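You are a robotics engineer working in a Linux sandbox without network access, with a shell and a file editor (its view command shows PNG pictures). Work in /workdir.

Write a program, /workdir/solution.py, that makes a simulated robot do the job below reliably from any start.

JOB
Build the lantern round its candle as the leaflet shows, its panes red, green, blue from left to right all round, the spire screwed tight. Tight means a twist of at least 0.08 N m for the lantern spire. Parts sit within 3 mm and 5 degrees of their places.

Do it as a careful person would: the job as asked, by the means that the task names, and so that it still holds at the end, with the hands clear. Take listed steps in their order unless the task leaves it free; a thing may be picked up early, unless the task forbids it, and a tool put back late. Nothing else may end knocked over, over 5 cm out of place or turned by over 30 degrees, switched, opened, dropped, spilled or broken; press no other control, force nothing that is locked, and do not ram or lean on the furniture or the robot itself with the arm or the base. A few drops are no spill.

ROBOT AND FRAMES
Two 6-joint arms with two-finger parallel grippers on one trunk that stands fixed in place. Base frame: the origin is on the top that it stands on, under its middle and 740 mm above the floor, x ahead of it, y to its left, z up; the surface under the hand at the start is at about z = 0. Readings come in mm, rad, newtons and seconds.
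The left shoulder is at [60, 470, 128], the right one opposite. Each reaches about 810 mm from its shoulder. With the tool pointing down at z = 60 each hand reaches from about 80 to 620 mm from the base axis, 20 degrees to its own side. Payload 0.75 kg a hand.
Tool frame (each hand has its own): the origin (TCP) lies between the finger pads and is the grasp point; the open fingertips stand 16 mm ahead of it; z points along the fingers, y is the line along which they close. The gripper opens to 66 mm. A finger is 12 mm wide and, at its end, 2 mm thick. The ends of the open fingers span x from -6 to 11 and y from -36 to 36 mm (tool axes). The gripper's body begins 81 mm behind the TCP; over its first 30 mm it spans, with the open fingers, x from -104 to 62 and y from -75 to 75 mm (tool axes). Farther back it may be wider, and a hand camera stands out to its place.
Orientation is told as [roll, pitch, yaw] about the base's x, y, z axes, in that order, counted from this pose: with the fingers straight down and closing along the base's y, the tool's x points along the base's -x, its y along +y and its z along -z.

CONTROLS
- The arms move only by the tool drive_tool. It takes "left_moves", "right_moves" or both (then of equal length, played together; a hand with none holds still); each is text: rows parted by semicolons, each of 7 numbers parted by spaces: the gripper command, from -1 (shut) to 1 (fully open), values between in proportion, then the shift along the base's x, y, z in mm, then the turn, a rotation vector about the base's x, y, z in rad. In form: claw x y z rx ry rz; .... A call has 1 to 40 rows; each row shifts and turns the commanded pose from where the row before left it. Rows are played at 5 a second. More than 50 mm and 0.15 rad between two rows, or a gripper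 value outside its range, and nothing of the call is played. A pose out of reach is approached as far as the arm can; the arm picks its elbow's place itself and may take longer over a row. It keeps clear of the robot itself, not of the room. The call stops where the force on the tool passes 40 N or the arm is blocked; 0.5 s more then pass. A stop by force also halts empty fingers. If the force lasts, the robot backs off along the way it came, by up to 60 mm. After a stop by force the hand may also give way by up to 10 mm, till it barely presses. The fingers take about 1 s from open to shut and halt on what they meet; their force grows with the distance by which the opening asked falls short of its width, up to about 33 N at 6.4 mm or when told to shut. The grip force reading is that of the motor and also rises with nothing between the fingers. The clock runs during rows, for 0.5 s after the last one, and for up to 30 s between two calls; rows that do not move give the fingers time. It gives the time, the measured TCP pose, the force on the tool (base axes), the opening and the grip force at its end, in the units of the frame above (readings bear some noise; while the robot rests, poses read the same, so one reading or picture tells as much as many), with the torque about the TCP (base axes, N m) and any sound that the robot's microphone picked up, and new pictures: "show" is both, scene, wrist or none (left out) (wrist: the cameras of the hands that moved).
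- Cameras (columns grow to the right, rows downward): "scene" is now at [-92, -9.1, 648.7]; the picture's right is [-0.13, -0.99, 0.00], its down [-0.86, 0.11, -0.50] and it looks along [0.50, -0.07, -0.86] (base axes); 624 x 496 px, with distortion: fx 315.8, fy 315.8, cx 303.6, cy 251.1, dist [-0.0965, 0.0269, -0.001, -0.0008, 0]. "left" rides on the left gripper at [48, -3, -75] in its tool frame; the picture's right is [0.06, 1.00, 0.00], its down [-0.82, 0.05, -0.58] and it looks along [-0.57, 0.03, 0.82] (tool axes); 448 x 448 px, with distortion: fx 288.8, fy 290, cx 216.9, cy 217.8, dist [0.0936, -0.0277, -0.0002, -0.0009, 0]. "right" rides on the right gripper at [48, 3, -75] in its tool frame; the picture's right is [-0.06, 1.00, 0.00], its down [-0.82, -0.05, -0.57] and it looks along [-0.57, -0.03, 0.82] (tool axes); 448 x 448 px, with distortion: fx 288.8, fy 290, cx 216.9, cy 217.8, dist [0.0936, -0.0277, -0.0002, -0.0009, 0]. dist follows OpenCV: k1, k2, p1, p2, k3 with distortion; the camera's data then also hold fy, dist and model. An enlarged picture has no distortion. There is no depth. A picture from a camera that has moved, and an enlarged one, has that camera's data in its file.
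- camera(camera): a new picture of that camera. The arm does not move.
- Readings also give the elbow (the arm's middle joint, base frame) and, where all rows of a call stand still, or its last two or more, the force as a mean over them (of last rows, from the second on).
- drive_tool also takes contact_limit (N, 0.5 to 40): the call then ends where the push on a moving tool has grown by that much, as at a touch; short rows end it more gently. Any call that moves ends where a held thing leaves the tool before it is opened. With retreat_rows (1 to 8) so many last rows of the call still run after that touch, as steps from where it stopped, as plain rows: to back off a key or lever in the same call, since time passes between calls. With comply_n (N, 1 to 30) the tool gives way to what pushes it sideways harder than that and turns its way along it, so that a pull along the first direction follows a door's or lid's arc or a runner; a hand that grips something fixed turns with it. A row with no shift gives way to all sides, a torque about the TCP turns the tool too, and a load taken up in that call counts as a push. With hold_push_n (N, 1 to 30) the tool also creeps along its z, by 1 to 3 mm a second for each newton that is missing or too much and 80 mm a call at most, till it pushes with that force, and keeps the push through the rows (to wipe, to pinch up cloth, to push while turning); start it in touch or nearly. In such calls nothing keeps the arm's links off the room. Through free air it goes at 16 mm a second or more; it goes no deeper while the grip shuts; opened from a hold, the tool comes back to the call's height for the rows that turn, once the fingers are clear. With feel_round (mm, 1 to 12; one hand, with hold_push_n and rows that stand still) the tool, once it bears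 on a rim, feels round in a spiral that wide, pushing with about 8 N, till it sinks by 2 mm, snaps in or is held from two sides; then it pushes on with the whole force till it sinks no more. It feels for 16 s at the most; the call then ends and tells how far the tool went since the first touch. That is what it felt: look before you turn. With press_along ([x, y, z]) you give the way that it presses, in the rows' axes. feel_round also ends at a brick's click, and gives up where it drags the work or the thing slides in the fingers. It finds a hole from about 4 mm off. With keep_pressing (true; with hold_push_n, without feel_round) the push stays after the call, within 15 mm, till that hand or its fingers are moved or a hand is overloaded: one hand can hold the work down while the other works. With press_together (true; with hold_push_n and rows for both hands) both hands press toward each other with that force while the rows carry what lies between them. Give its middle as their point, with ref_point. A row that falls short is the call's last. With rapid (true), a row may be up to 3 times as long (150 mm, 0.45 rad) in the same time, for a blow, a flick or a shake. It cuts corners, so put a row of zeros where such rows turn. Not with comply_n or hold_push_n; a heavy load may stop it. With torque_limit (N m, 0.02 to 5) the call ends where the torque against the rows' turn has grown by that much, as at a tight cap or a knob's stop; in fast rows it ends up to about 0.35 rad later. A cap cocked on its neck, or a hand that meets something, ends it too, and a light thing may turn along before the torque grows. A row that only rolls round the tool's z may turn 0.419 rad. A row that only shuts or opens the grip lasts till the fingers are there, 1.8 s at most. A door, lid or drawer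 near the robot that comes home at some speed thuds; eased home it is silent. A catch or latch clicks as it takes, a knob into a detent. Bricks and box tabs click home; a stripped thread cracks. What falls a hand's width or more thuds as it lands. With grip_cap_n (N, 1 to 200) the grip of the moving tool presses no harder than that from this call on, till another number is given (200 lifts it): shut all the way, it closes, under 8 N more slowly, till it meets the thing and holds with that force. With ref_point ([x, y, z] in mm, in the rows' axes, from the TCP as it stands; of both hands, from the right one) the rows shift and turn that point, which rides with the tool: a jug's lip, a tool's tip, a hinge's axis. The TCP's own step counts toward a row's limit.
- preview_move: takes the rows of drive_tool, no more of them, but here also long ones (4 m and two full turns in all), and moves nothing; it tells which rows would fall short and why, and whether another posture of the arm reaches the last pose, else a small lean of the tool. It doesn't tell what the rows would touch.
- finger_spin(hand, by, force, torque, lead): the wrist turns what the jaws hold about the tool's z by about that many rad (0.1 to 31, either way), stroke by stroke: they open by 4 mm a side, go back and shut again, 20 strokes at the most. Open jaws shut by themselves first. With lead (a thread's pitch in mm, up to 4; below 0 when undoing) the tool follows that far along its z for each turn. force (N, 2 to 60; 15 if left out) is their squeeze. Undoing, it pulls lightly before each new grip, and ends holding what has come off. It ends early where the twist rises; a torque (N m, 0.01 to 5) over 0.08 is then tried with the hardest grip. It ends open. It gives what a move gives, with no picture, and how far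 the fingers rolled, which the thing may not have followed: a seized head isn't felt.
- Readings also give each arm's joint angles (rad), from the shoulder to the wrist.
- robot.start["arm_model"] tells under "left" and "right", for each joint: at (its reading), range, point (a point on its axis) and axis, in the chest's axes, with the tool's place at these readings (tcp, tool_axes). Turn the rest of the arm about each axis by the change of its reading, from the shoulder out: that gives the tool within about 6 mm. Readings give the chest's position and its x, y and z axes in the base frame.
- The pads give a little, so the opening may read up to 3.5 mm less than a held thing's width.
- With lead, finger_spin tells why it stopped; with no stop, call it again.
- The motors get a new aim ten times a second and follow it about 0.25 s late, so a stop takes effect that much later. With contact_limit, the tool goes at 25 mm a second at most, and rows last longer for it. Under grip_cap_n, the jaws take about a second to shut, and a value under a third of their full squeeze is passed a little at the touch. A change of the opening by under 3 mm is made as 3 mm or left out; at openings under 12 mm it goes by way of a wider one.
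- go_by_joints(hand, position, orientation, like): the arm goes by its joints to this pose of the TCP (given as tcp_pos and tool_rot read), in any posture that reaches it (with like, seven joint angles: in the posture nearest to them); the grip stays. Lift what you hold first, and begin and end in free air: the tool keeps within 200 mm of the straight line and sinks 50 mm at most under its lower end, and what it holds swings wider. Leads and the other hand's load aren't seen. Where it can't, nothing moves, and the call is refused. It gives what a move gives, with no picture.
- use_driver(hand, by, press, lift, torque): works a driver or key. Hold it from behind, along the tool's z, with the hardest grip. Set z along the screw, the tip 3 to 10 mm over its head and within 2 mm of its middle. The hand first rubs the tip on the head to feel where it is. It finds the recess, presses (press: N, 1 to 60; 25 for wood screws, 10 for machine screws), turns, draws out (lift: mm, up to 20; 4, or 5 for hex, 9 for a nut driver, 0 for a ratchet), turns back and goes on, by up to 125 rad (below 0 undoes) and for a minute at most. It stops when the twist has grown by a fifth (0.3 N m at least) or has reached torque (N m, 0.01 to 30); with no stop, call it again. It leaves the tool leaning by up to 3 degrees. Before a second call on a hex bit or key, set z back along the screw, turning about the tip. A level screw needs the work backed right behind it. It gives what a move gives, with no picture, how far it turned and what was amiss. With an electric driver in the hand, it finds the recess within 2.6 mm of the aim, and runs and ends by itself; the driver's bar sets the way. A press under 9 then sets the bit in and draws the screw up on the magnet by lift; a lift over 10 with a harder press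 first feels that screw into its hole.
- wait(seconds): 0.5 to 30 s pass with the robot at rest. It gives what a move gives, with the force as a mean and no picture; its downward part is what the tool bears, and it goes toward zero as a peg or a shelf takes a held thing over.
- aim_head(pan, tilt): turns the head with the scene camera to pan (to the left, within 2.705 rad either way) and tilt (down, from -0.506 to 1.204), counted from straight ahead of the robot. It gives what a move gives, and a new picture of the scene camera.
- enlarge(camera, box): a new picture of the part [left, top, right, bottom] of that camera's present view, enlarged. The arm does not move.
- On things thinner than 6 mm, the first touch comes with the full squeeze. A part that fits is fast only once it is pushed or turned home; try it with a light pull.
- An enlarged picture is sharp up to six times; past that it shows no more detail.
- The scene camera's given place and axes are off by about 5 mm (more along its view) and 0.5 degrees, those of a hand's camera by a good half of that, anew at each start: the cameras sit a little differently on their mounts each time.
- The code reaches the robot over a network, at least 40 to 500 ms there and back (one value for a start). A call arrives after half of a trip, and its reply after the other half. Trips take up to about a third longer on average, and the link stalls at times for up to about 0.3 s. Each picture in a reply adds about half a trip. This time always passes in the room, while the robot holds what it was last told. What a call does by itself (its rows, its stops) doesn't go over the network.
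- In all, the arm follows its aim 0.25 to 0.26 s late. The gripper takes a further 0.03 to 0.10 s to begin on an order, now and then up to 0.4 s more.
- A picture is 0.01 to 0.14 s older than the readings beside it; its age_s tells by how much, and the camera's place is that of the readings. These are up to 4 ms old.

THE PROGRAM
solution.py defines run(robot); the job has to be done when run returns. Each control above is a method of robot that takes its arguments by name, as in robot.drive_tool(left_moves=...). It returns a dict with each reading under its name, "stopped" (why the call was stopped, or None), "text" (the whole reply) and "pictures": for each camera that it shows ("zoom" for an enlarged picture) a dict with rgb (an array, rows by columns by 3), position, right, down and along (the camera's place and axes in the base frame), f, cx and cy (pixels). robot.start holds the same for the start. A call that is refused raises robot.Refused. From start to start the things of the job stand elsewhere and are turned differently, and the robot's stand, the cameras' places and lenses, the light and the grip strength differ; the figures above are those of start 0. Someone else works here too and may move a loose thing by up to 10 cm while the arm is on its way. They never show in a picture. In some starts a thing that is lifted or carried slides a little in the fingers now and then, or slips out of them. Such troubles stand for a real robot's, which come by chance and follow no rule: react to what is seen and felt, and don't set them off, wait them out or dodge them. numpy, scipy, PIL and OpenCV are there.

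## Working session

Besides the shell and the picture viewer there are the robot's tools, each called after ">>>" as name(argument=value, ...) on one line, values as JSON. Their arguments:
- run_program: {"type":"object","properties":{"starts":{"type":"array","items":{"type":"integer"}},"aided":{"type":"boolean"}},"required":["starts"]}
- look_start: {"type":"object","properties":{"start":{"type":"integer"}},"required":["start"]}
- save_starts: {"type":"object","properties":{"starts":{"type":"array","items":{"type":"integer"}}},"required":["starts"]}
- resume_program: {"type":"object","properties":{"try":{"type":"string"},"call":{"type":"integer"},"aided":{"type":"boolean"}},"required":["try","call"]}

Start 0 reads:
time_s: 0.0
left_tcp_pos: [324.2, 142.9, 259.9]
left_tool_rot: [0.011, 0.009, -0.002]
left_force: [0.3, 0.1, -0.7]
left_wrist_torque: [0.0, -0.02, -0.01]
left_width: 66.0
left_grip_force: 0.2
left_joint angles: [0.892, 0.236, 0.0, 1.154, 0.0, 1.765, 0.888]
left_elbow: [141.0, 369.9, 405.9]
right_tcp_pos: [396.5, -469.7, 255.2]
right_tool_rot: [-0.002, 0.01, 0.0]
right_force: [-0.2, 0.3, 0.8]
right_wrist_torque: [-0.03, -0.03, -0.01]
right_width: 66.0
right_grip_force: 0.1
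right_joint angles: [0.002, -0.066, 0.0, 1.557, -0.002, 1.662, 0.002]
right_elbow: [99.9, -470.0, 430.9]
chest position: [0.1, -0.0, 128.0]
chest axes: [[1.0, 0.0, 0.0], [0.0, 1.0, 0.0], [0.0, 0.0, 1.0]]
head pan, tilt: [-0.133, 1.045]
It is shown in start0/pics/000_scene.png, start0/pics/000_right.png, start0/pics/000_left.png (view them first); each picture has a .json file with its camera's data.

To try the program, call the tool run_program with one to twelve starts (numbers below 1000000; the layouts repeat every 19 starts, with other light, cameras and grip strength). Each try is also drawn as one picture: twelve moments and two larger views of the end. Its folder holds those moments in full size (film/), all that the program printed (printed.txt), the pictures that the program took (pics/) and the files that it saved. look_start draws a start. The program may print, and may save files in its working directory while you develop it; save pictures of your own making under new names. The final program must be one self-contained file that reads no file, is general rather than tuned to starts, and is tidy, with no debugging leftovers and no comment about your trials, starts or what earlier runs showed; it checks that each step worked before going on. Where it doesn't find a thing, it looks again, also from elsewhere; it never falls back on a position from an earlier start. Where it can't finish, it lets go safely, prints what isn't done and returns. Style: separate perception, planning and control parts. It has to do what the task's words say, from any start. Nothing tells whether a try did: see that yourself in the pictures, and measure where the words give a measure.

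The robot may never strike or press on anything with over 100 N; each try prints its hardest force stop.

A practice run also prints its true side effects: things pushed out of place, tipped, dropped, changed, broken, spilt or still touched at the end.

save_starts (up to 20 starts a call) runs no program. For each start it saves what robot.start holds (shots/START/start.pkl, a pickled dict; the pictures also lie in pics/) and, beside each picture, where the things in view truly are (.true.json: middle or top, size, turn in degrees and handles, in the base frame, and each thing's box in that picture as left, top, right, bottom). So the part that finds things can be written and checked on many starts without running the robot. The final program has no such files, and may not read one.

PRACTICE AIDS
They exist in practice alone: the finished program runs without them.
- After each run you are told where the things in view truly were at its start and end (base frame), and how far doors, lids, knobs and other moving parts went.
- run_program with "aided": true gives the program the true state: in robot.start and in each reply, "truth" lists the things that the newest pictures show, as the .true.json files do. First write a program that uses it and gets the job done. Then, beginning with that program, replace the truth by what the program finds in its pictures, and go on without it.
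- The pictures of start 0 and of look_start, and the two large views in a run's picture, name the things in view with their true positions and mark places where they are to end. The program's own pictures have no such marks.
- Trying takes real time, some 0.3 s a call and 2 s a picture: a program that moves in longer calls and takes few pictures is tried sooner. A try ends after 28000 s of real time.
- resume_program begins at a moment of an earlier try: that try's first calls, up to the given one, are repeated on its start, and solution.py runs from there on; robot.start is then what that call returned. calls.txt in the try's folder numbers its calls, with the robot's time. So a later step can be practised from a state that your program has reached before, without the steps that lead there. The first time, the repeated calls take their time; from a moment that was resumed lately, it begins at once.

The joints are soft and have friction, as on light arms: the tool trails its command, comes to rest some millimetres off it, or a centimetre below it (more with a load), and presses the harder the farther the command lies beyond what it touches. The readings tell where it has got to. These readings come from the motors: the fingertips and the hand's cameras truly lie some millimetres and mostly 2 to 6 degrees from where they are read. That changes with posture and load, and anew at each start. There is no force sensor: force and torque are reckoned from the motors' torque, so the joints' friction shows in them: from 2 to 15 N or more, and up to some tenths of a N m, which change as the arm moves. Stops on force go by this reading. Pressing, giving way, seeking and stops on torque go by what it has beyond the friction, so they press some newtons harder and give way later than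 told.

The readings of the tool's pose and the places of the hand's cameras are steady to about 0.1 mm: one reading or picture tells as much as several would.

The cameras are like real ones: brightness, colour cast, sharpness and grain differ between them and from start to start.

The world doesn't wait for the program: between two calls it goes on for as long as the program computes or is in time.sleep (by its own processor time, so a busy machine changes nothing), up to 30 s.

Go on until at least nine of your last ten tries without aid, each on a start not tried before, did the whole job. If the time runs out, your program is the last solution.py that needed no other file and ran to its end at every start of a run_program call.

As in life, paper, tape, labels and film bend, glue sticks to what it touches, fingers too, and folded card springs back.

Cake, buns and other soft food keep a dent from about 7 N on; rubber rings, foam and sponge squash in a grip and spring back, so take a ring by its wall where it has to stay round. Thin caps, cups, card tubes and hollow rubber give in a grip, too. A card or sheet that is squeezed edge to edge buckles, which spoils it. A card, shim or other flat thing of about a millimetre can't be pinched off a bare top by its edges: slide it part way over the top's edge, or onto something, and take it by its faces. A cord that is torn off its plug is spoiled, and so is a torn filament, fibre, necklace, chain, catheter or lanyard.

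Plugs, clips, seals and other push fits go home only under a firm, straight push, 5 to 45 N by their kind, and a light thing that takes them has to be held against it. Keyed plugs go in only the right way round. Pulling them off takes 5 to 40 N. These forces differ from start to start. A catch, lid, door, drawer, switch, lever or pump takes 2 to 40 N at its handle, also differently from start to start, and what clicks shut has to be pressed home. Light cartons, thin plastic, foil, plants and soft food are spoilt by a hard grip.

```bash
cd /workdir; ls -laR . | head -50; for f in start0/pics/*.json; do echo $f; cat $f; echo; done; nproc; free -g; python3 -c "import cv2, scipy, numpy, sys; print(cv2.__version__, scipy.__version__, numpy.__version__, sys.version)"
```

```text
.:
total 16
drwxr-xr-x  4 agent agent 4096 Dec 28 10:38 .
drwxr-xr-x 22 root  root  4096 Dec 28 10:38 ..
drwxr-xr-x  2 agent agent 4096 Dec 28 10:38 pics
drwxr-xr-x  3 agent agent 4096 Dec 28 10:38 start0

./pics:
total 8
drwxr-xr-x 2 agent agent 4096 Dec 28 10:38 .
drwxr-xr-x 4 agent agent 4096 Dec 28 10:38 ..

./start0:
total 12
drwxr-xr-x 3 agent agent 4096 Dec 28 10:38 .
drwxr-xr-x 4 agent agent 4096 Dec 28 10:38 ..
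drwxr-xr-x 2 agent agent 4096 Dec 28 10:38 pics

./start0/pics:
total 1000
drwxr-xr-x 2 agent agent   4096 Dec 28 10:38 .
drwxr-xr-x 3 agent agent   4096 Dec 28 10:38 ..
-rw-r--r-- 1 agent agent    274 Jan  1  1970 000_left.json
-rw-r--r-- 1 agent agent 278208 Jan  1  1970 000_left.png
-rw-r--r-- 1 agent agent    273 Jan  1  1970 000_right.json
-rw-r--r-- 1 agent agent 219520 Jan  1  1970 000_right.png
-rw-r--r-- 1 agent agent    273 Jan  1  1970 000_scene.json
-rw-r--r-- 1 agent agent 503711 Jan  1  1970 000_scene.png
start0/pics/000_left.json
{"position": [276.9, 140.4, 335.3], "right": [-0.0588, 0.9982, 0.0115], "down": [0.8211, 0.0417, 0.5694], "along": [0.5678, 0.0429, -0.822], "f": 288.8, "cx": 216.9, "cy": 217.8, "fy": 290.0, "dist": [0.0936, -0.0277, -0.0002, -0.0009, 0], "model": "radial", "age_s": 0.018}
start0/pics/000_right.json
{"position": [350.0, -466.3, 331.5], "right": [0.06, 0.9982, -0.0014], "down": [0.8223, -0.0486, 0.567], "along": [0.566, -0.0352, -0.8237], "f": 288.8, "cx": 216.9, "cy": 217.8, "fy": 290.0, "dist": [0.0936, -0.0277, -0.0002, -0.0009, 0], "model": "radial", "age_s": 0.04}
start0/pics/000_scene.json
{"position": [-92.0, -9.1, 648.7], "right": [-0.1318, -0.9913, 0.0], "down": [-0.8573, 0.114, -0.5021], "along": [0.4977, -0.0662, -0.8648], "f": 315.8, "cx": 303.6, "cy": 251.1, "fy": 315.8, "dist": [-0.0965, 0.0269, -0.001, -0.0008, 0], "model": "radial", "age_s": 0.048}
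2
               total        used        free      shared  buff/cache   available
Mem:               3           0           3           0           0           3
Swap:              0           0           0
4.12.0 1.16.1 2.3.5 3.13.15 (main, Aug  5 2026, 12:25:43) [GCC 15.3.0]
```

View /workdir/start0/pics/000_scene.png

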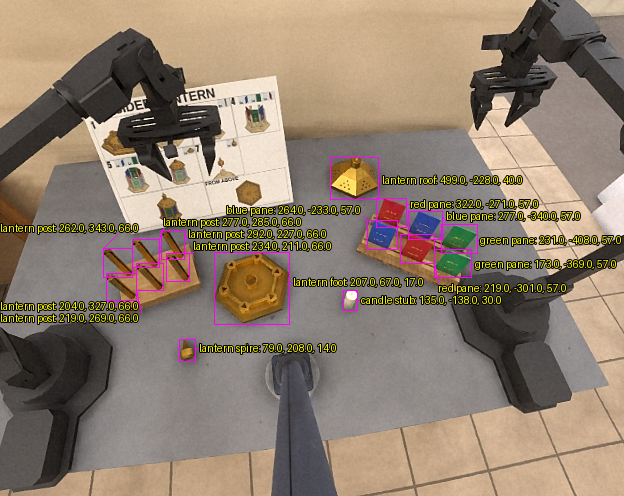

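View /workdir/start0/pics/000_right.png

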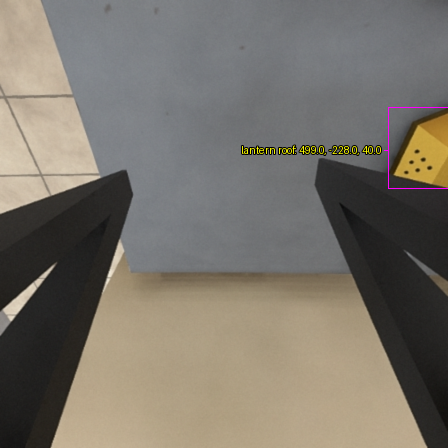

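View /workdir/start0/pics/000_left.png

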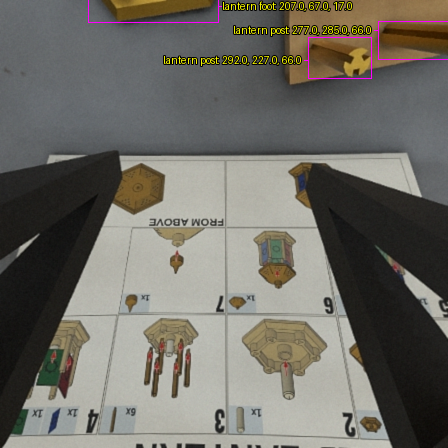

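>>> save_starts(starts=[0,1,2,3,4,5,6,7,8,9,10,11,12,13,14,15,16,17,18])

```text
shots/0: start.pkl, pics/000_scene.true.json, pics/000_right.true.json, pics/000_left.true.json
shots/1: start.pkl, pics/000_scene.true.json, pics/000_right.true.json, pics/000_left.true.json
shots/2: start.pkl, pics/000_scene.true.json, pics/000_right.true.json, pics/000_left.true.json
shots/3: start.pkl, pics/000_scene.true.json, pics/000_right.true.json, pics/000_left.true.json
shots/4: start.pkl, pics/000_scene.true.json, pics/000_right.true.json, pics/000_left.true.json
shots/5: start.pkl, pics/000_scene.true.json, pics/000_right.true.json, pics/000_left.true.json
shots/6: start.pkl, pics/000_scene.true.json, pics/000_right.true.json, pics/000_left.true.json
shots/7: start.pkl, pics/000_scene.true.json, pics/000_right.true.json, pics/000_left.true.json
shots/8: start.pkl, pics/000_scene.true.json, pics/000_right.true.json, pics/000_left.true.json
shots/9: start.pkl, pics/000_scene.true.json, pics/000_right.true.json, pics/000_left.true.json
shots/10: start.pkl, pics/000_scene.true.json, pics/000_right.true.json, pics/000_left.true.json
shots/11: start.pkl, pics/000_scene.true.json, pics/000_right.true.json, pics/000_left.true.json
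shots/12: start.pkl, pics/000_scene.true.json, pics/000_right.true.json, pics/000_left.true.json
shots/13: start.pkl, pics/000_scene.true.json, pics/000_right.true.json, pics/000_left.true.json
shots/14: start.pkl, pics/000_scene.true.json, pics/000_right.true.json, pics/000_left.true.json
shots/15: start.pkl, pics/000_scene.true.json, pics/000_right.true.json, pics/000_left.true.json
shots/16: start.pkl, pics/000_scene.true.json, pics/000_right.true.json, pics/000_left.true.json
shots/17: start.pkl, pics/000_scene.true.json, pics/000_right.true.json, pics/000_left.true.json
shots/18: start.pkl, pics/000_scene.true.json, pics/000_right.true.json, pics/000_left.true.json
```

```bash
cd /workdir; ls shots/0 shots/0/pics; cat shots/0/pics/000_scene.true.json; echo; python3 -c "
import pickle
d=pickle.load(open('shots/0/start.pkl','rb'))
for k,v in d.items():
    if k=='pictures':
        for c,p in v.items(): print(c,{a:(b if a!='rgb' else b.shape) for a,b in p.items()})
    else: print(k,v)
"
```

```text
shots/0:
pics
start.pkl

shots/0/pics:
000_left.json
000_left.png
000_left.true.json
000_right.json
000_right.png
000_right.true.json
000_scene.json
000_scene.png
000_scene.true.json
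{"time_s": 0.0, "things": [{"name": "lantern foot", "centre": [207.0, 67.0, 17.0], "size": [152.0, 176.0, 33.0], "yaw": -107.0, "tilt": 0, "foot_top_z": [0.0, 33.0], "box": [214, 252, 289, 324]}, {"name": "candle stub", "centre": [135.0, -138.0, 30.0], "size": [22.0, 22.0, 60.0], "yaw": -128.0, "tilt": 0, "foot_top_z": [0.0, 60.0], "box": [343, 290, 357, 310]}, {"name": "lantern post", "centre": [204.0, 327.0, 66.0], "size": [16.0, 16.0, 112.0], "yaw": 15.0, "tilt": 0, "foot_top_z": [10.0, 122.0], "box": [106, 273, 136, 300]}, {"name": "lantern post", "centre": [219.0, 269.0, 66.0], "size": [16.0, 16.0, 112.0], "yaw": 15.0, "tilt": 0, "foot_top_z": [10.0, 122.0], "box": [136, 263, 163, 290]}, {"name": "lantern post", "centre": [234.0, 211.0, 66.0], "size": [16.0, 16.0, 112.0], "yaw": 15.0, "tilt": 0, "foot_top_z": [10.0, 122.0], "box": [166, 253, 189, 281]}, {"name": "lantern post", "centre": [262.0, 343.0, 66.0], "size": [16.0, 16.0, 112.0], "yaw": 15.0, "tilt": 0, "foot_top_z": [10.0, 122.0], "box": [103, 248, 132, 277]}, {"name": "lantern post", "centre": [277.0, 285.0, 66.0], "size": [16.0, 16.0, 112.0], "yaw": 15.0, "tilt": 0, "foot_top_z": [10.0, 122.0], "box": [132, 239, 159, 267]}, {"name": "lantern post", "centre": [292.0, 227.0, 66.0], "size": [16.0, 16.0, 112.0], "yaw": 15.0, "tilt": 0, "foot_top_z": [10.0, 122.0], "box": [161, 230, 184, 259]}, {"name": "red pane", "centre": [219.0, -301.0, 57.0], "size": [52.0, 3.0, 94.0], "yaw": -124.0, "tilt": 1, "foot_top_z": [10.0, 104.0], "box": [400, 234, 434, 263]}, {"name": "green pane", "centre": [231.0, -408.0, 57.0], "size": [52.0, 3.0, 94.0], "yaw": -124.0, "tilt": 1, "foot_top_z": [10.0, 104.0], "box": [441, 224, 477, 253]}, {"name": "blue pane", "centre": [264.0, -233.0, 57.0], "size": [52.0, 3.0, 94.0], "yaw":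 -124.0, "tilt": 1, "foot_top_z": [10.0, 104.0], "box": [367, 220, 397, 249]}, {"name": "red pane", "centre": [322.0, -271.0, 57.0], "size": [52.0, 3.0, 94.0], "yaw": -124.0, "tilt": 1, "foot_top_z": [10.0, 104.0], "box": [376, 198, 406, 227]}, {"name": "green pane", "centre": [173.0, -369.0, 57.0], "size": [52.0, 3.0, 94.0], "yaw": -124.0, "tilt": 1, "foot_top_z": [10.0, 104.0], "box": [434, 249, 471, 277]}, {"name": "blue pane", "centre": [277.0, -340.0, 57.0], "size": [52.0, 3.0, 94.0], "yaw": -124.0, "tilt": 1, "foot_top_z": [10.0, 104.0], "box": [408, 211, 442, 239]}, {"name": "lantern roof", "centre": [499.0, -228.0, 40.0], "size": [127.0, 147.0, 80.0], "yaw": 82.0, "tilt": 0, "foot_top_z": [0.0, 80.0], "box": [330, 157, 378, 199]}, {"name": "lantern spire", "centre": [79.0, 208.0, 14.0], "size": [28.0, 28.0, 42.0], "yaw": -166.0, "tilt": 90, "foot_top_z": [0.0, 28.0], "box": [179, 339, 195, 361]}]}
stopped None
text time_s: 0.0
left_tcp_pos: [324.2, 142.9, 259.9]
left_tool_rot: [0.011, 0.009, -0.002]
left_force: [0.3, 0.1, -0.7]
left_wrist_torque: [0.0, -0.02, -0.01]
left_width: 66.0
left_grip_force: 0.2
left_joint angles: [0.892, 0.236, 0.0, 1.154, 0.0, 1.765, 0.888]
left_elbow: [141.0, 369.9, 405.9]
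right_tcp_pos: [396.5, -469.7, 255.2]
right_tool_rot: [-0.002, 0.01, 0.0]
right_force: [-0.2, 0.3, 0.8]
right_wrist_torque: [-0.03, -0.03, -0.01]
right_width: 66.0
right_grip_force: 0.1
right_joint angles: [0.002, -0.066, 0.0, 1.557, -0.002, 1.662, 0.002]
right_elbow: [99.9, -470.0, 430.9]
chest position: [0.1, -0.0, 128.0]
chest axes: [[1.0, 0.0, 0.0], [0.0, 1.0, 0.0], [0.0, 0.0, 1.0]]
head pan, tilt: [-0.133, 1.045]
time_s 0.0
left_tcp_pos [324.2, 142.9, 259.9]
left_tool_rot [0.011, 0.009, -0.002]
left_force [0.3, 0.1, -0.7]
left_wrist_torque [0.0, -0.02, -0.01]
left_width 66.0
left_grip_force 0.2
left_joint angles [0.892, 0.236, 0.0, 1.154, 0.0, 1.765, 0.888]
left_elbow [141.0, 369.9, 405.9]
right_tcp_pos [396.5, -469.7, 255.2]
right_tool_rot [-0.002, 0.01, 0.0]
right_force [-0.2, 0.3, 0.8]
right_wrist_torque [-0.03, -0.03, -0.01]
right_width 66.0
right_grip_force 0.1
right_joint angles [0.002, -0.066, 0.0, 1.557, -0.002, 1.662, 0.002]
right_elbow [99.9, -470.0, 430.9]
chest position [0.1, -0.0, 128.0]
chest axes [[1.0, 0.0, 0.0], [0.0, 1.0, 0.0], [0.0, 0.0, 1.0]]
head pan, tilt [-0.133, 1.045]
scene {'position': array([-92. ,  -9.1, 648.7]), 'right': array([-0.1318, -0.9913,  0.    ]), 'down': array([-0.8573,  0.114 , -0.5021]), 'along': array([ 0.4977, -0.0662, -0.8648]), 'f': 315.8, 'cx': 303.6, 'cy': 251.1, 'fy': 315.8, 'dist': array([-0.0965,  0.0269, -0.001 , -0.0008,  0.    ]), 'model': 'radial', 'age_s': 0.048, 'rgb': (496, 624, 3)}
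right {'position': array([ 350. , -466.3,  331.5]), 'right': array([ 0.06  ,  0.9982, -0.0014]), 'down': array([ 0.8223, -0.0486,  0.567 ]), 'along': array([ 0.566 , -0.0352, -0.8237]), 'f': 288.8, 'cx': 216.9, 'cy': 217.8, 'fy': 290.0, 'dist': array([ 0.0936, -0.0277, -0.0002, -0.0009,  0.    ]), 'model': 'radial', 'age_s': 0.04, 'rgb': (448, 448, 3)}
left {'position': array([276.9, 140.4, 335.3]), 'right': array([-0.0588,  0.9982,  0.0115]), 'down': array([0.8211, 0.0417, 0.5694]), 'along': array([ 0.5678,  0.0429, -0.822 ]), 'f': 288.8, 'cx': 216.9, 'cy': 217.8, 'fy': 290.0, 'dist': array([ 0.0936, -0.0277, -0.0002, -0.0009,  0.    ]), 'model': 'radial', 'age_s': 0.018, 'rgb': (448, 448, 3)}
arm_model {'left': {'at': [0.89117, 0.23632, 0.0, 1.15384, 0.00035, 1.76523, 0.8889], 'range': [[-3.05433, 3.05433], [-1.81514, 1.22173], [0.0, 0.0], [0.03491, 3.10669], [-3.05433, 3.05433], [-1.8326, 2.19911], [-3.05433, 3.05433]], 'point': [[60.0, 470.0, -48.0], [60.0, 470.0, 0.0], [60.0, 470.0, 0.0], [140.5, 370.4, 277.8], [264.2, 217.3, 313.7], [326.0, 140.8, 331.7], [325.1, 141.9, 226.9]], 'axis': [[0.0, 0.0, -1.0], [0.7778, 0.6286, 0.0], [0.0, 0.0, 0.0], [0.7778, 0.6286, 0.0], [-0.6183, 0.7651, -0.1797], [0.7778, 0.6285, -0.0003], [0.0088, -0.0105, 0.9999]], 'slides': [False, False, False, False, False, False, False], 'tcp': [324.3, 142.9, 131.9], 'tool_axes': [[-1.0, 0.0014, 0.008], [0.0015, 0.9999, 0.0105], [-0.008, 0.0105, -0.9999]]}, 'right': {'at': [0.00244, -0.06545, 0.0, 1.55666, -0.00175, 1.6619, 0.00209], 'range': [[-3.05433, 3.05433], [-1.81514, 1.22173], [0.0, 0.0], [0.03491, 3.10669], [-3.05433, 3.05433], [-1.8326, 2.19911], [-3.05433, 3.05433]], 'point': [[60.0, -470.0, -48.0], [60.0, -470.0, 0.0], [60.0, -470.0, 0.0], [99.8, -469.9, 303.3], [299.1, -469.4, 319.2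], [398.8, -469.2, 327.2], [397.6, -469.3, 222.4]], 'axis': [[0.0, 0.0, 1.0], [-0.0025, 1.0, 0.0], [0.0, 0.0, 0.0], [-0.0025, 1.0, 0.0], [0.9968, 0.0025, 0.0795], [-0.0023, 1.0, -0.0018], [-0.0115, -0.0018, -0.9999]], 'slides': [False, False, False, False, False, False, False], 'tcp': [396.6, -469.5, 127.4], 'tool_axes': [[-0.9999, 0.0006, 0.0107], [0.0006, 1.0, -0.0018], [-0.0107, -0.0018, -0.9999]]}}
```

```bash
cd /workdir; mkdir -p view; python3 -c "
import cv2,numpy as np
ims=[cv2.imread(f'shots/{i}/pics/000_scene.png') for i in range(19)]
ims.append(np.zeros_like(ims[0]))
for k in range(0,20,6):
    g=ims[k:k+6]
    while len(g)<6: g.append(np.zeros_like(ims[0]))
    cv2.imwrite(f'view/m{k}.png',np.vstack([np.hstack(g[:3]),np.hstack(g[3:])]))
"
```

```text
(no output)
```

View /workdir/view/m0.png

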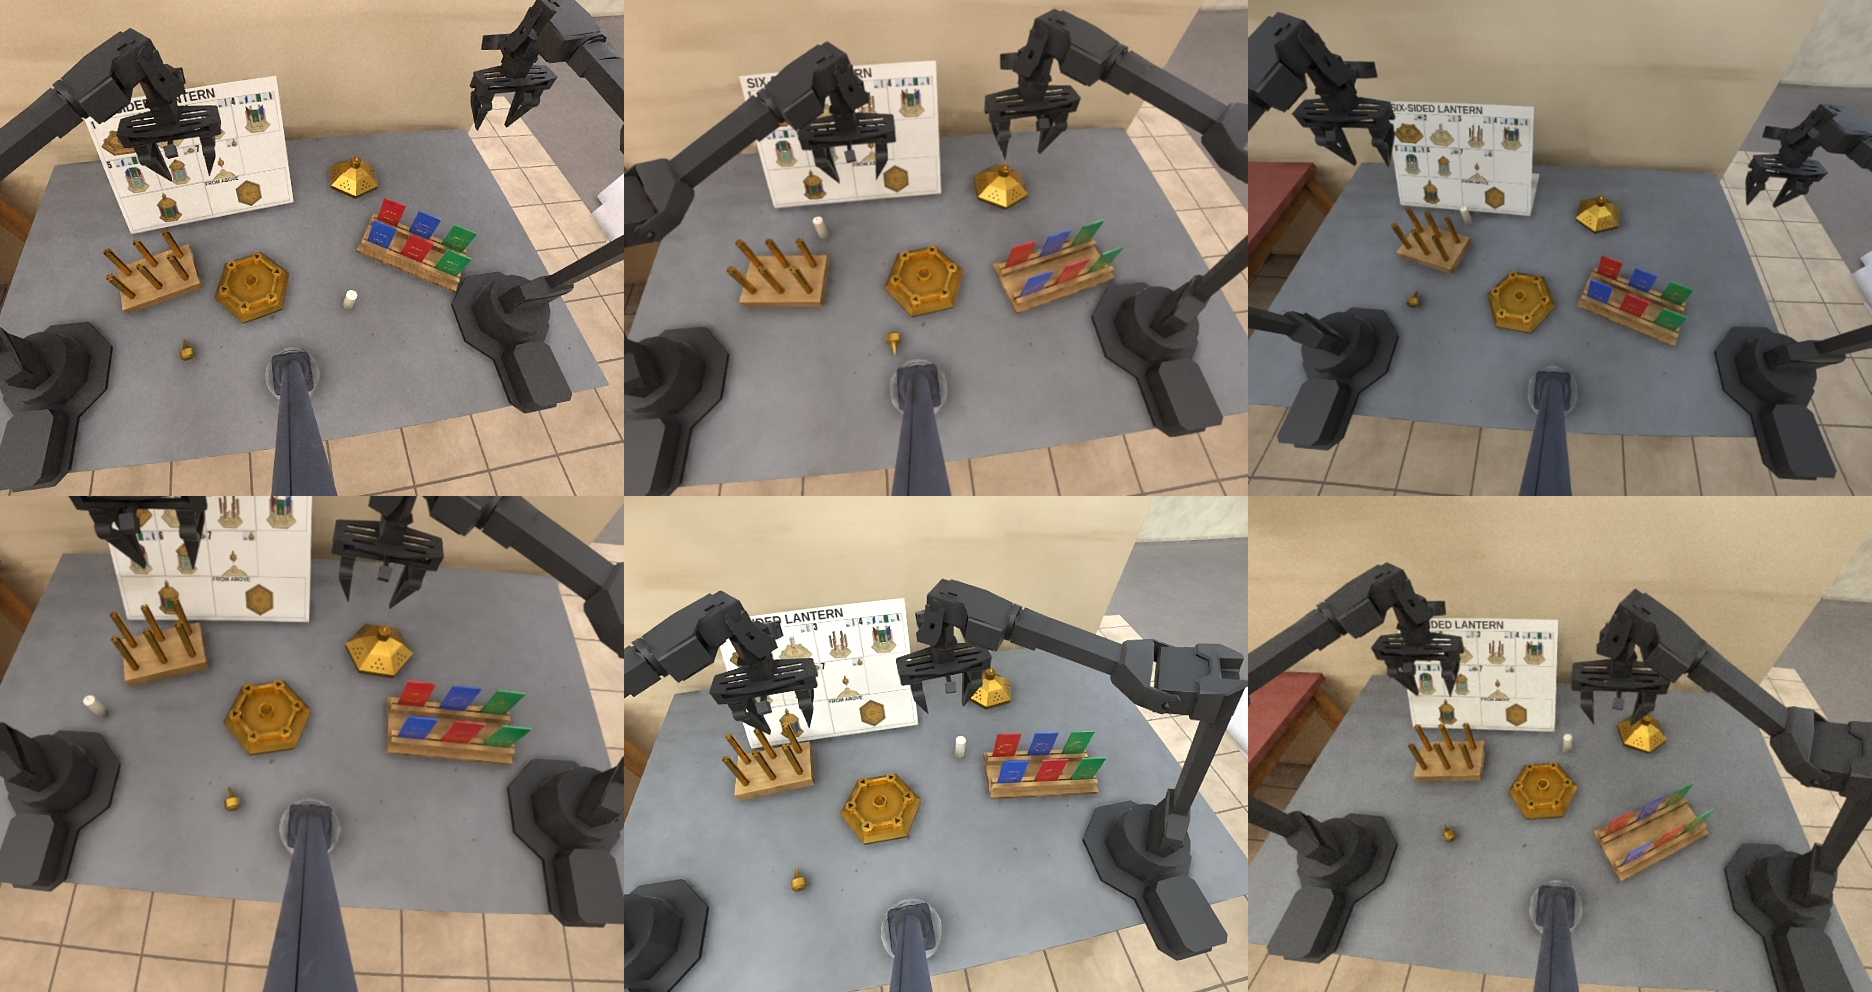

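View /workdir/view/m6.png

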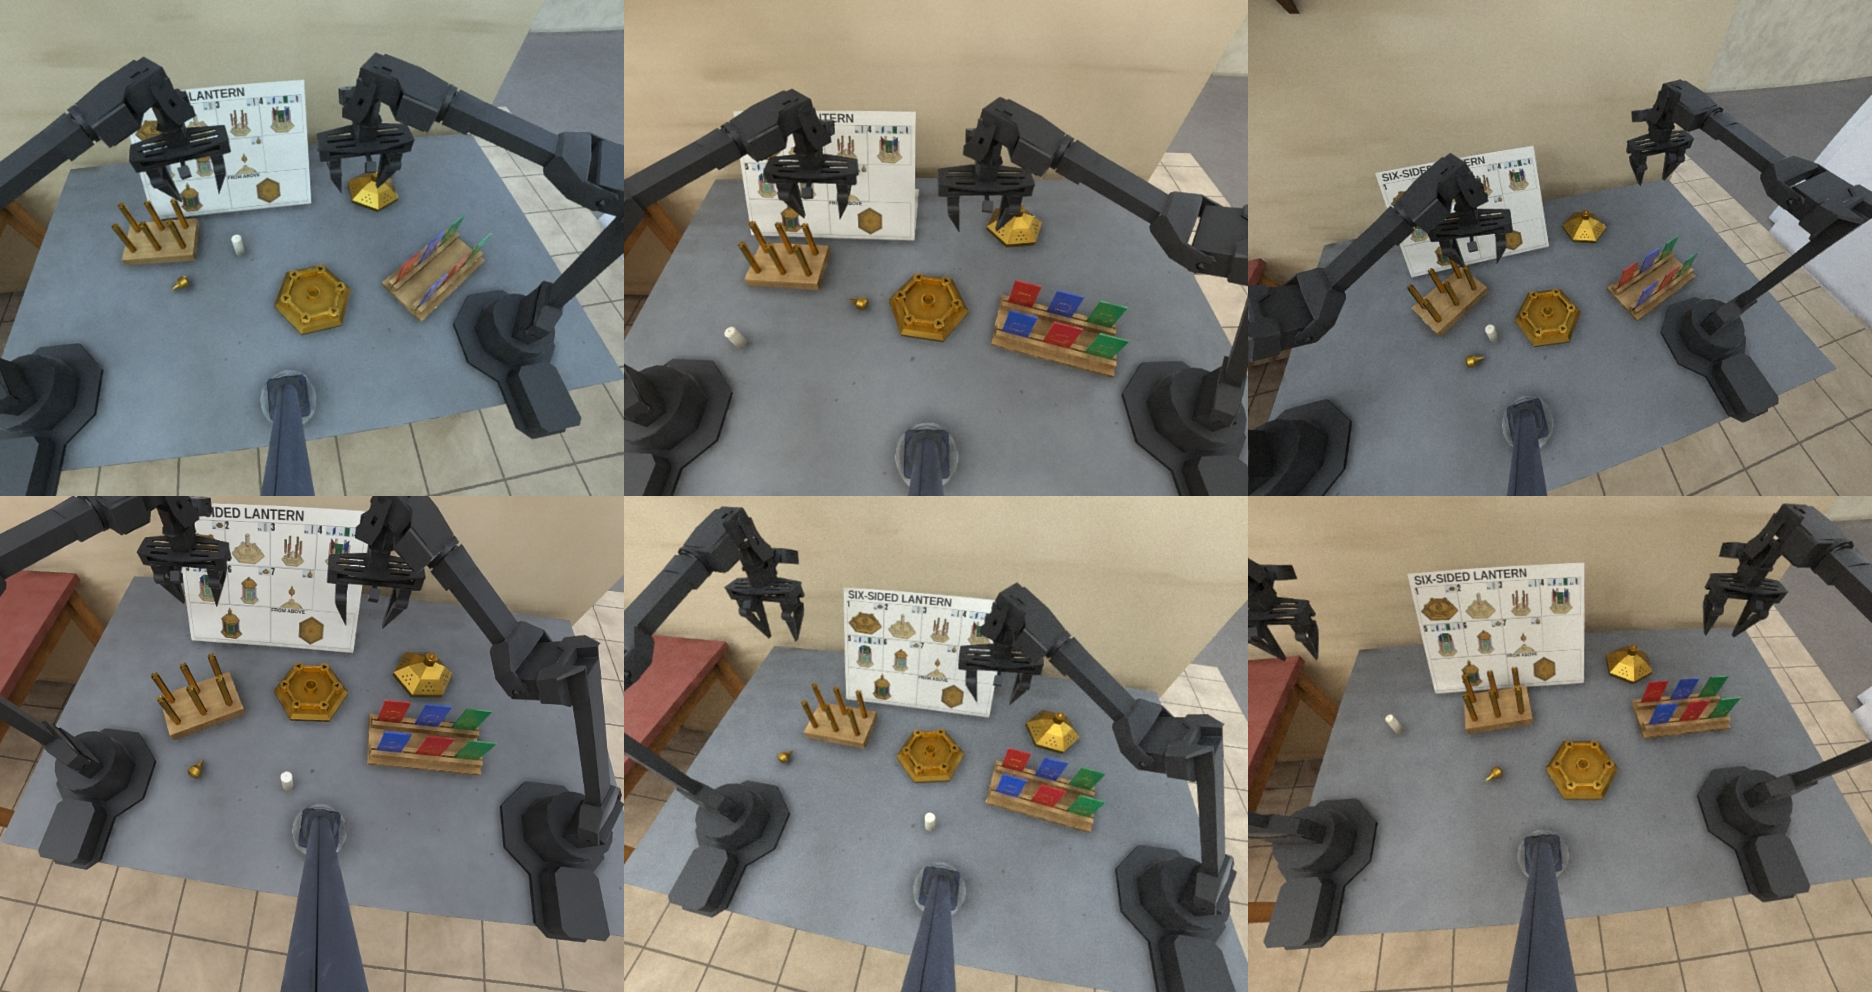

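View /workdir/view/m12.png

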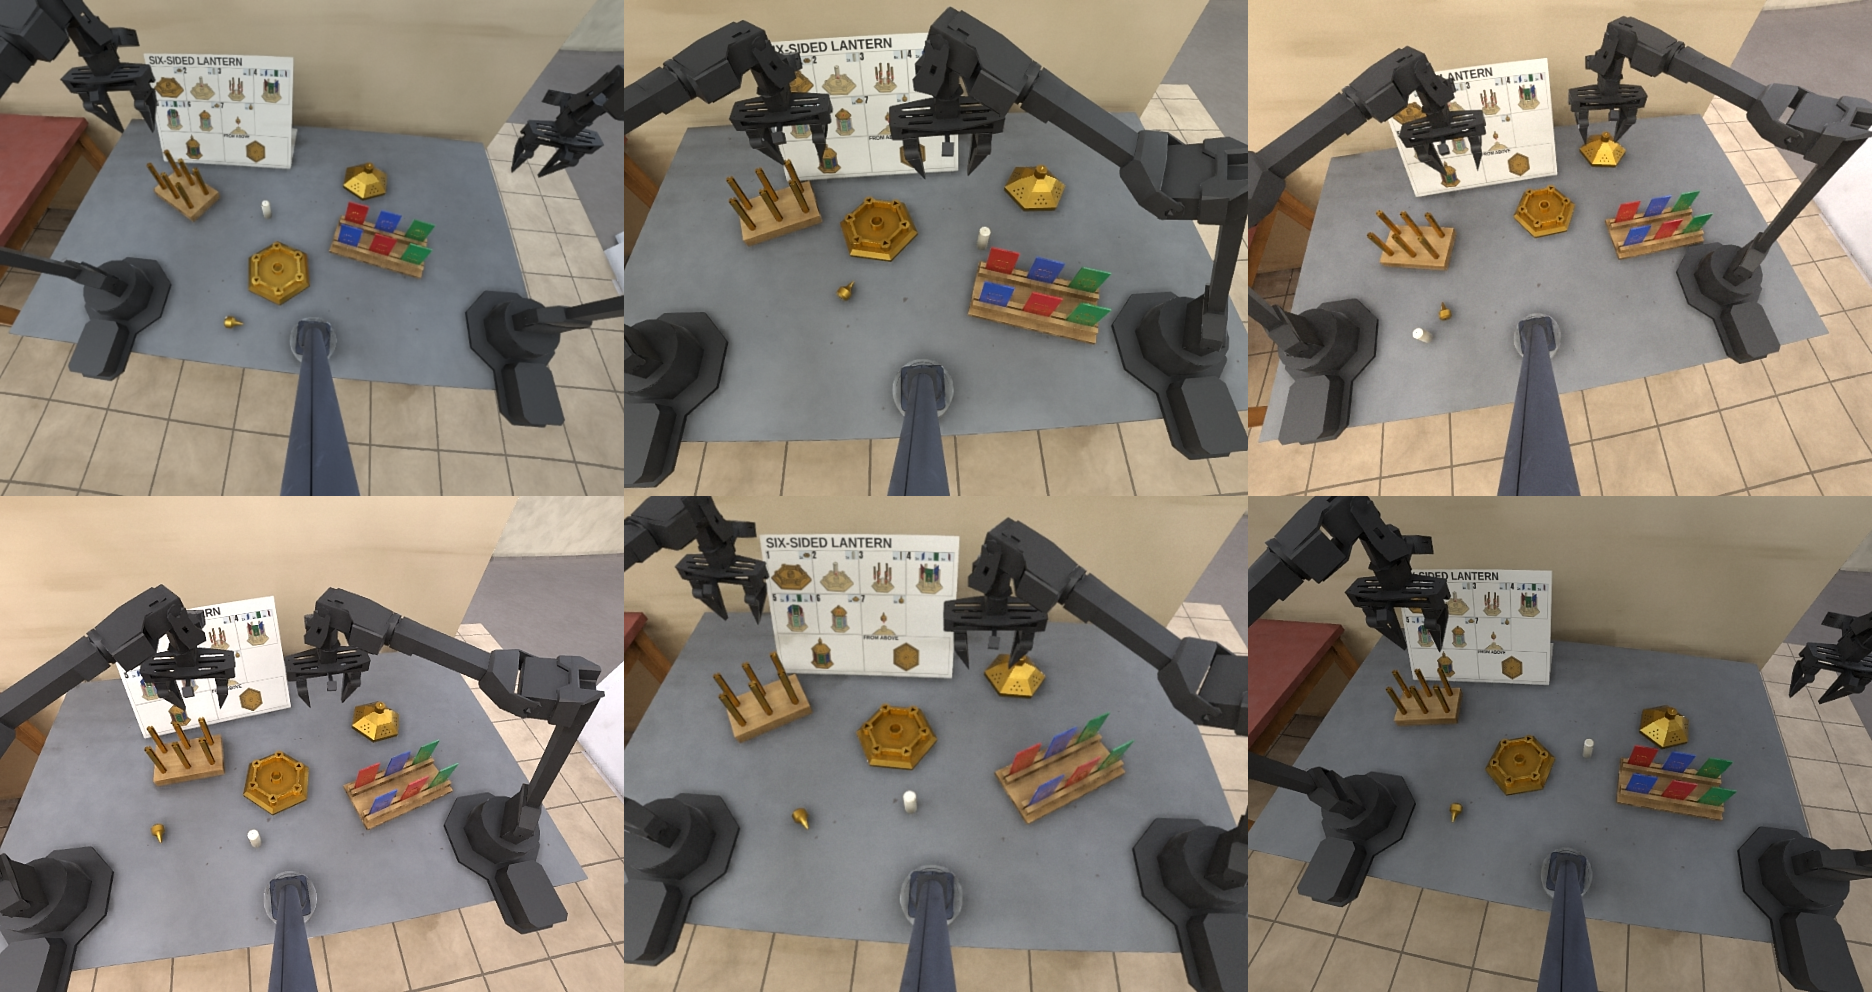

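```bash
cd /workdir; python3 -c "
import json,pickle
for i in range(19):
    t=json.load(open(f'shots/{i}/pics/000_scene.true.json'))['things']
    d=pickle.load(open(f'shots/{i}/start.pkl','rb'))
    s=''
    import numpy as np
    for n in ['lantern foot','candle stub','lantern post','pane','lantern roof','lantern spire']:
        g=[x for x in t if n in x['name']]
        if not g: s+=f' | {n} none'; continue
        c=np.mean([x['centre'] for x in g],0)
        s+=f' | {n.split()[-1]}{len(g)} {c[0]:.0f},{c[1]:.0f} y{g[0][\"yaw\"]:.0f} {\"x\".join(str(int(v)) for v in g[0][\"size\"])}'
    print(i,s)
"
```

```text
0  | foot1 207,67 y-107 152x176x33 | stub1 135,-138 y-128 22x22x60 | post6 248,277 y15 16x16x112 | pane6 248,-320 y-124 52x3x94 | roof1 499,-228 y82 127x147x80 | spire1 79,208 y-166 28x28x42
1  | foot1 226,-33 y-172 152x176x33 | stub1 368,191 y-87 22x22x60 | post6 249,264 y-5 16x16x112 | pane6 214,-318 y-77 52x3x94 | roof1 469,-254 y-32 127x147x80 | spire1 90,40 y2 28x28x42
2  | foot1 211,90 y52 152x176x33 | stub1 458,276 y98 22x22x60 | post6 352,346 y-16 16x16x112 | pane6 214,-185 y-112 52x3x94 | roof1 505,-114 y20 127x147x80 | spire1 195,354 y-179 28x28x42
3  | foot1 221,96 y-167 152x176x33 | stub1 207,435 y-115 22x22x60 | post6 353,332 y19 16x16x112 | pane6 215,-263 y-92 52x3x94 | roof1 397,-127 y174 127x147x80 | spire1 49,143 y-161 28x28x42
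4  | foot1 254,27 y120 152x176x33 | stub1 360,-170 y95 22x22x60 | post6 387,260 y4 16x16x112 | pane6 274,-339 y-98 52x3x94 | roof1 560,-301 y70 127x147x80 | spire1 126,197 y-169 28x28x42
5  | foot1 272,50 y9 152x176x33 | stub1 402,-4 y-45 22x22x60 | post6 332,302 y6 16x16x112 | pane6 177,-211 y-61 52x3x94 | roof1 479,-217 y101 127x147x80 | spire1 138,255 y-140 28x28x42
6  | foot1 207,-76 y126 152x176x33 | stub1 352,80 y99 22x22x60 | post6 401,271 y-2 16x16x112 | pane6 234,-372 y-59 52x3x94 | roof1 505,-290 y87 127x147x80 | spire1 273,218 y-57 28x28x42
7  | foot1 296,-1 y-69 152x176x33 | stub1 201,381 y-44 22x22x60 | post6 396,326 y-3 16x16x112 | pane6 230,-262 y-107 52x3x94 | roof1 531,-223 y-114 127x147x80 | spire1 298,151 y-109 28x28x42
8  | foot1 229,-106 y112 152x176x33 | stub1 209,39 y158 22x22x60 | post6 342,132 y35 16x16x112 | pane6 244,-422 y-72 52x3x94 | roof1 504,-311 y40 127x147x80 | spire1 163,88 y93 28x28x42
9  | foot1 322,57 y-174 152x176x33 | stub1 89,75 y-100 22x22x60 | post6 248,300 y31 16x16x112 | pane6 223,-206 y-89 52x3x94 | roof1 411,-207 y68 127x147x80 | spire1 97,268 y161 28x28x42
10  | foot1 319,73 y-167 152x176x33 | stub1 133,41 y-108 22x22x60 | post6 369,328 y-3 16x16x112 | pane6 254,-207 y-98 52x3x94 | roof1 453,-244 y-129 127x147x80 | spire1 247,439 y148 28x28x42
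11  | foot1 195,-107 y-5 152x176x33 | stub1 348,356 y-104 22x22x60 | post6 383,92 y6 16x16x112 | pane6 332,-396 y-88 52x3x94 | roof1 522,-295 y-152 127x147x80 | spire1 193,103 y-53 28x28x42
12  | foot1 165,101 y-20 152x176x33 | stub1 334,156 y-86 22x22x60 | post6 383,410 y-31 16x16x112 | pane6 268,-156 y-103 52x3x94 | roof1 489,-120 y-96 127x147x80 | spire1 23,184 y90 28x28x42
13  | foot1 348,86 y-11 152x176x33 | stub1 293,-136 y27 22x22x60 | post6 396,312 y20 16x16x112 | pane6 162,-226 y-107 52x3x94 | roof1 446,-282 y-1 127x147x80 | spire1 198,142 y146 28x28x42
14  | foot1 338,-69 y4 152x176x33 | stub1 42,247 y-95 22x22x60 | post6 276,272 y-13 16x16x112 | pane6 228,-351 y-87 52x3x94 | roof1 536,-287 y109 127x147x80 | spire1 97,205 y-169 28x28x42
15  | foot1 274,0 y-162 152x176x33 | stub1 128,60 y133 22x22x60 | post6 362,217 y4 16x16x112 | pane6 210,-291 y-75 52x3x94 | roof1 425,-296 y-51 127x147x80 | spire1 170,273 y18 28x28x42
16  | foot1 325,91 y-123 152x176x33 | stub1 164,47 y72 22x22x60 | post6 381,389 y32 16x16x112 | pane6 254,-250 y-61 52x3x94 | roof1 513,-175 y-62 127x147x80 | spire1 123,246 y41 28x28x42
17  | foot1 243,145 y19 152x176x33 | stub1 297,-16 y4 22x22x60 | post6 380,437 y11 16x16x112 | pane6 233,-220 y-93 52x3x94 | roof1 415,-216 y-37 127x147x80 | spire1 92,263 y3 28x28x42
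18  | foot1 324,76 y-106 152x176x33 | stub1 99,285 y98 22x22x60 | post6 391,403 y15 16x16x112 | pane6 262,-219 y-98 52x3x94 | roof1 545,-31 y46 127x147x80 | spire1 32,262 y-170 28x28x42
```

```bash
cd /workdir; cat > solution.py <<'EOF'
import numpy as np
def run(robot):
    for box in ([140,30,340,190],[140,45,240,95],[235,45,335,95],[140,90,240,140],[140,130,240,190],[235,130,335,190],[190,90,290,140],
                [228,198,318,280],[85,150,195,250],[365,210,515,330],[385,150,455,210],[160,305,195,340],[270,288,302,320]):
        r=robot.enlarge(camera="scene",box=box)
        p=r["pictures"]["zoom"]
        print(box,{k:(v if k!='rgb' else v.shape) for k,v in p.items()})
    print(r["text"])
    print(dir(robot))
EOF
```

```text
(no output)
```

>>> run_program(starts=[16])

```text
start 16: the program ran to its end; ended at 4 s after 13 calls; force stops 0; side effects: none; picture: runs/002_start16/film.png
truly, at the start (base frame, mm): lantern foot middle [325.0, 91.0, 17.0], turned -123.0 degrees; candle stub middle [164.0, 47.0, 30.0], turned 72.0 degrees; lantern post middle [324.0, 424.0, 66.0], turned 32.0 degrees; lantern post middle [356.0, 373.0, 66.0], turned 32.0 degrees; lantern post middle [387.0, 322.0, 66.0], turned 32.0 degrees; lantern post middle [375.0, 456.0, 66.0], turned 32.0 degrees; lantern post middle [406.0, 405.0, 66.0], turned 32.0 degrees; lantern post middle [438.0, 354.0, 66.0], turned 32.0 degrees; red pane middle [224.0, -267.0, 57.0], turned -61.0 degrees; green pane middle [324.0, -305.0, 57.0], turned -61.0 degrees; blue pane middle [184.0, -195.0, 57.0], turned -61.0 degrees; red pane middle [246.0, -162.0, 57.0], turned -61.0 degrees; green pane middle [263.0, -339.0, 57.0], turned -61.0 degrees; blue pane middle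 [285.0, -234.0, 57.0], turned -61.0 degrees; lantern roof middle [513.0, -175.0, 40.0], turned -62.0 degrees; lantern spire middle [123.0, 246.0, 14.0], turned 41.0 degrees
truly, at the end (base frame, mm): lantern foot middle [325.0, 91.0, 17.0], turned -123.0 degrees; candle stub middle [164.0, 47.0, 30.0], turned 72.0 degrees; lantern post middle [324.0, 424.0, 66.0], turned 32.0 degrees; lantern post middle [356.0, 373.0, 66.0], turned 32.0 degrees; lantern post middle [387.0, 322.0, 66.0], turned 32.0 degrees; lantern post middle [375.0, 456.0, 66.0], turned 32.0 degrees; lantern post middle [406.0, 405.0, 66.0], turned 32.0 degrees; lantern post middle [438.0, 354.0, 66.0], turned 32.0 degrees; red pane middle [224.0, -267.0, 57.0], turned -61.0 degrees; green pane middle [324.0, -305.0, 57.0], turned -61.0 degrees; blue pane middle [184.0, -195.0, 57.0], turned -61.0 degrees; red pane middle [246.0, -162.0, 57.0], turned -61.0 degrees; green pane middle [263.0, -339.0, 57.0], turned -61.0 degrees; blue pane middle [285.0, -234.0, 57.0], turned -61.0 degrees; lantern roof middle [513.0, -175.0, 40.0], turned -62.0 degrees; lantern spire middle [123.0, 246.0, 14.0], turned 41.0 degrees
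3, 'cx': 428.2, 'cy': 815.2, 'age_s': 0.027, 'rgb': (497, 624, 3)}
[190, 90, 290, 140] {'position': array([-90.5,   4. , 649.6]), 'right': array([ 0.0583, -0.9983,  0.    ]), 'down': array([-0.8562, -0.05  , -0.5142]), 'along': array([ 0.5134,  0.03  , -0.8576]), 'f': 2154.6, 'cx': 706.9, 'cy': 1089.1, 'age_s': 0.038, 'rgb': (497, 624, 3)}
[228, 198, 318, 280] {'position': array([-90.5,   4. , 649.6]), 'right': array([ 0.0583, -0.9983,  0.    ]), 'down': array([-0.8562, -0.05  , -0.5142]), 'along': array([ 0.5134,  0.03  , -0.8576]), 'f': 2141.3, 'cx': 497.4, 'cy': 321.7, 'age_s': 0.029, 'rgb': (497, 624, 3)}
[85, 150, 195, 250] {'position': array([-90.5,   4. , 649.6]), 'right': array([ 0.0583, -0.9983,  0.    ]), 'down': array([-0.8562, -0.05  , -0.5142]), 'along': array([ 0.5134,  0.03  , -0.8576]), 'f': 1695.5, 'cx': 1115.5, 'cy': 501.3, 'age_s': 0.03, 'rgb': (497, 624, 3)}
[365, 210, 515, 330] {'position': array([-90.5,   4. , 649.6]), 'right': array([ 0.0583, -0.9983,  0.    ]), 'down': array([-0.8562, -0.05  , -0.5142]), 'along': array([ 0.5134,  0.03  , -0.8576]), 'f': 1400.7, 'cx': -242.8, 'cy': 170.0, 'age_s': 0.055, 'rgb': (497, 624, 3)}
[385, 150, 455, 210] {'position': array([-90.5,   4. , 649.6]), 'right': array([ 0.0583, -0.9983,  0.    ]), 'down': array([-0.8562, -0.05  , -0.5142]), 'along': array([ 0.5134,  0.03  , -0.8576]), 'f': 2837.4, 'cx': -634.7, 'cy': 826.7, 'age_s': 0.056, 'rgb': (497, 624, 3)}
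[160, 305, 195, 340] {'position': array([-90.5,   4. , 649.6]), 'right': array([ 0.0583, -0.9983,  0.    ]), 'down': array([-0.8562, -0.05  , -0.5142]), 'along': array([ 0.5134,  0.03  , -0.8576]), 'f': 4854.0, 'cx': 2062.0, 'cy': -744.4, 'age_s': 0.033, 'rgb': (497, 624, 3)}
[270, 288, 302, 320] {'position': array([-90.5,   4. , 649.6]), 'right': array([ 0.0583, -0.9983,  0.    ]), 'down': array([-0.8562, -0.05  , -0.5142]), 'along': array([ 0.5134,  0.03  , -0.8576]), 'f': 4990.9, 'cx': 560.2, 'cy': -496.8, 'age_s': 0.044, 'rgb': (497, 624, 3)}
14.04 times; it has an f, cx and cy of its own
['Refused', '__class__', '__delattr__', '__dict__', '__dir__', '__doc__', '__eq__', '__firstlineno__', '__format__', '__ge__', '__getattr__', '__getattribute__', '__getstate__', '__gt__', '__hash__', '__init__', '__init_subclass__', '__le__', '__lt__', '__module__', '__ne__', '__new__', '__reduce__', '__reduce_ex__', '__repr__', '__setattr__', '__sizeof__', '__static_attributes__', '__str__', '__subclasshook__', '__weakref__', '_answer', '_n', 'start']
```

```bash
cd /workdir; ls -R runs/002_start16; cat runs/002_start16/calls.txt; python3 -c "
import cv2,numpy as np,glob
f=sorted(glob.glob('runs/002_start16/pics/*zoom*.png'))
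print(f)
ims=[cv2.imread(x) for x in f]
def mos(g,n=3):
    while len(g)%n: g.append(np.zeros_like(g[0]))
    return np.vstack([np.hstack(g[i:i+n]) for i in range(0,len(g),n)])
cv2.imwrite('view/a.png',mos(ims[1:7]))
cv2.imwrite('view/b.png',mos(ims[7:]))
"
```

```text
runs/002_start16:
calls.txt
film
film.png
pics
printed.txt
solution.py

runs/002_start16/film:
00_0s.png
01_0s.png
02_0s.png
03_0s.png
04_0s.png
05_0s.png
06_4s.png
07_4s.png
08_4s.png
09_4s.png
10_4s.png
11_4s.png

runs/002_start16/pics:
000_left.json
000_left.png
000_right.json
000_right.png
000_scene.json
000_scene.png
001_zoom.json
001_zoom.png
002_zoom.json
002_zoom.png
003_zoom.json
003_zoom.png
004_zoom.json
004_zoom.png
005_zoom.json
005_zoom.png
006_zoom.json
006_zoom.png
007_zoom.json
007_zoom.png
008_zoom.json
008_zoom.png
009_zoom.json
009_zoom.png
010_zoom.json
010_zoom.png
011_zoom.json
011_zoom.png
012_zoom.json
012_zoom.png
013_zoom.json
013_zoom.png
1 0.2 s enlarge
2 0.5 s enlarge
3 0.8 s enlarge
4 1.1 s enlarge
5 1.4 s enlarge
6 1.7 s enlarge
7 2.0 s enlarge
8 2.3 s enlarge
9 2.6 s enlarge
10 3.1 s enlarge
11 3.4 s enlarge
12 3.7 s enlarge
13 4.0 s enlarge
['runs/002_start16/pics/001_zoom.png', 'runs/002_start16/pics/002_zoom.png', 'runs/002_start16/pics/003_zoom.png', 'runs/002_start16/pics/004_zoom.png', 'runs/002_start16/pics/005_zoom.png', 'runs/002_start16/pics/006_zoom.png', 'runs/002_start16/pics/007_zoom.png', 'runs/002_start16/pics/008_zoom.png', 'runs/002_start16/pics/009_zoom.png', 'runs/002_start16/pics/010_zoom.png', 'runs/002_start16/pics/011_zoom.png', 'runs/002_start16/pics/012_zoom.png', 'runs/002_start16/pics/013_zoom.png']
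```

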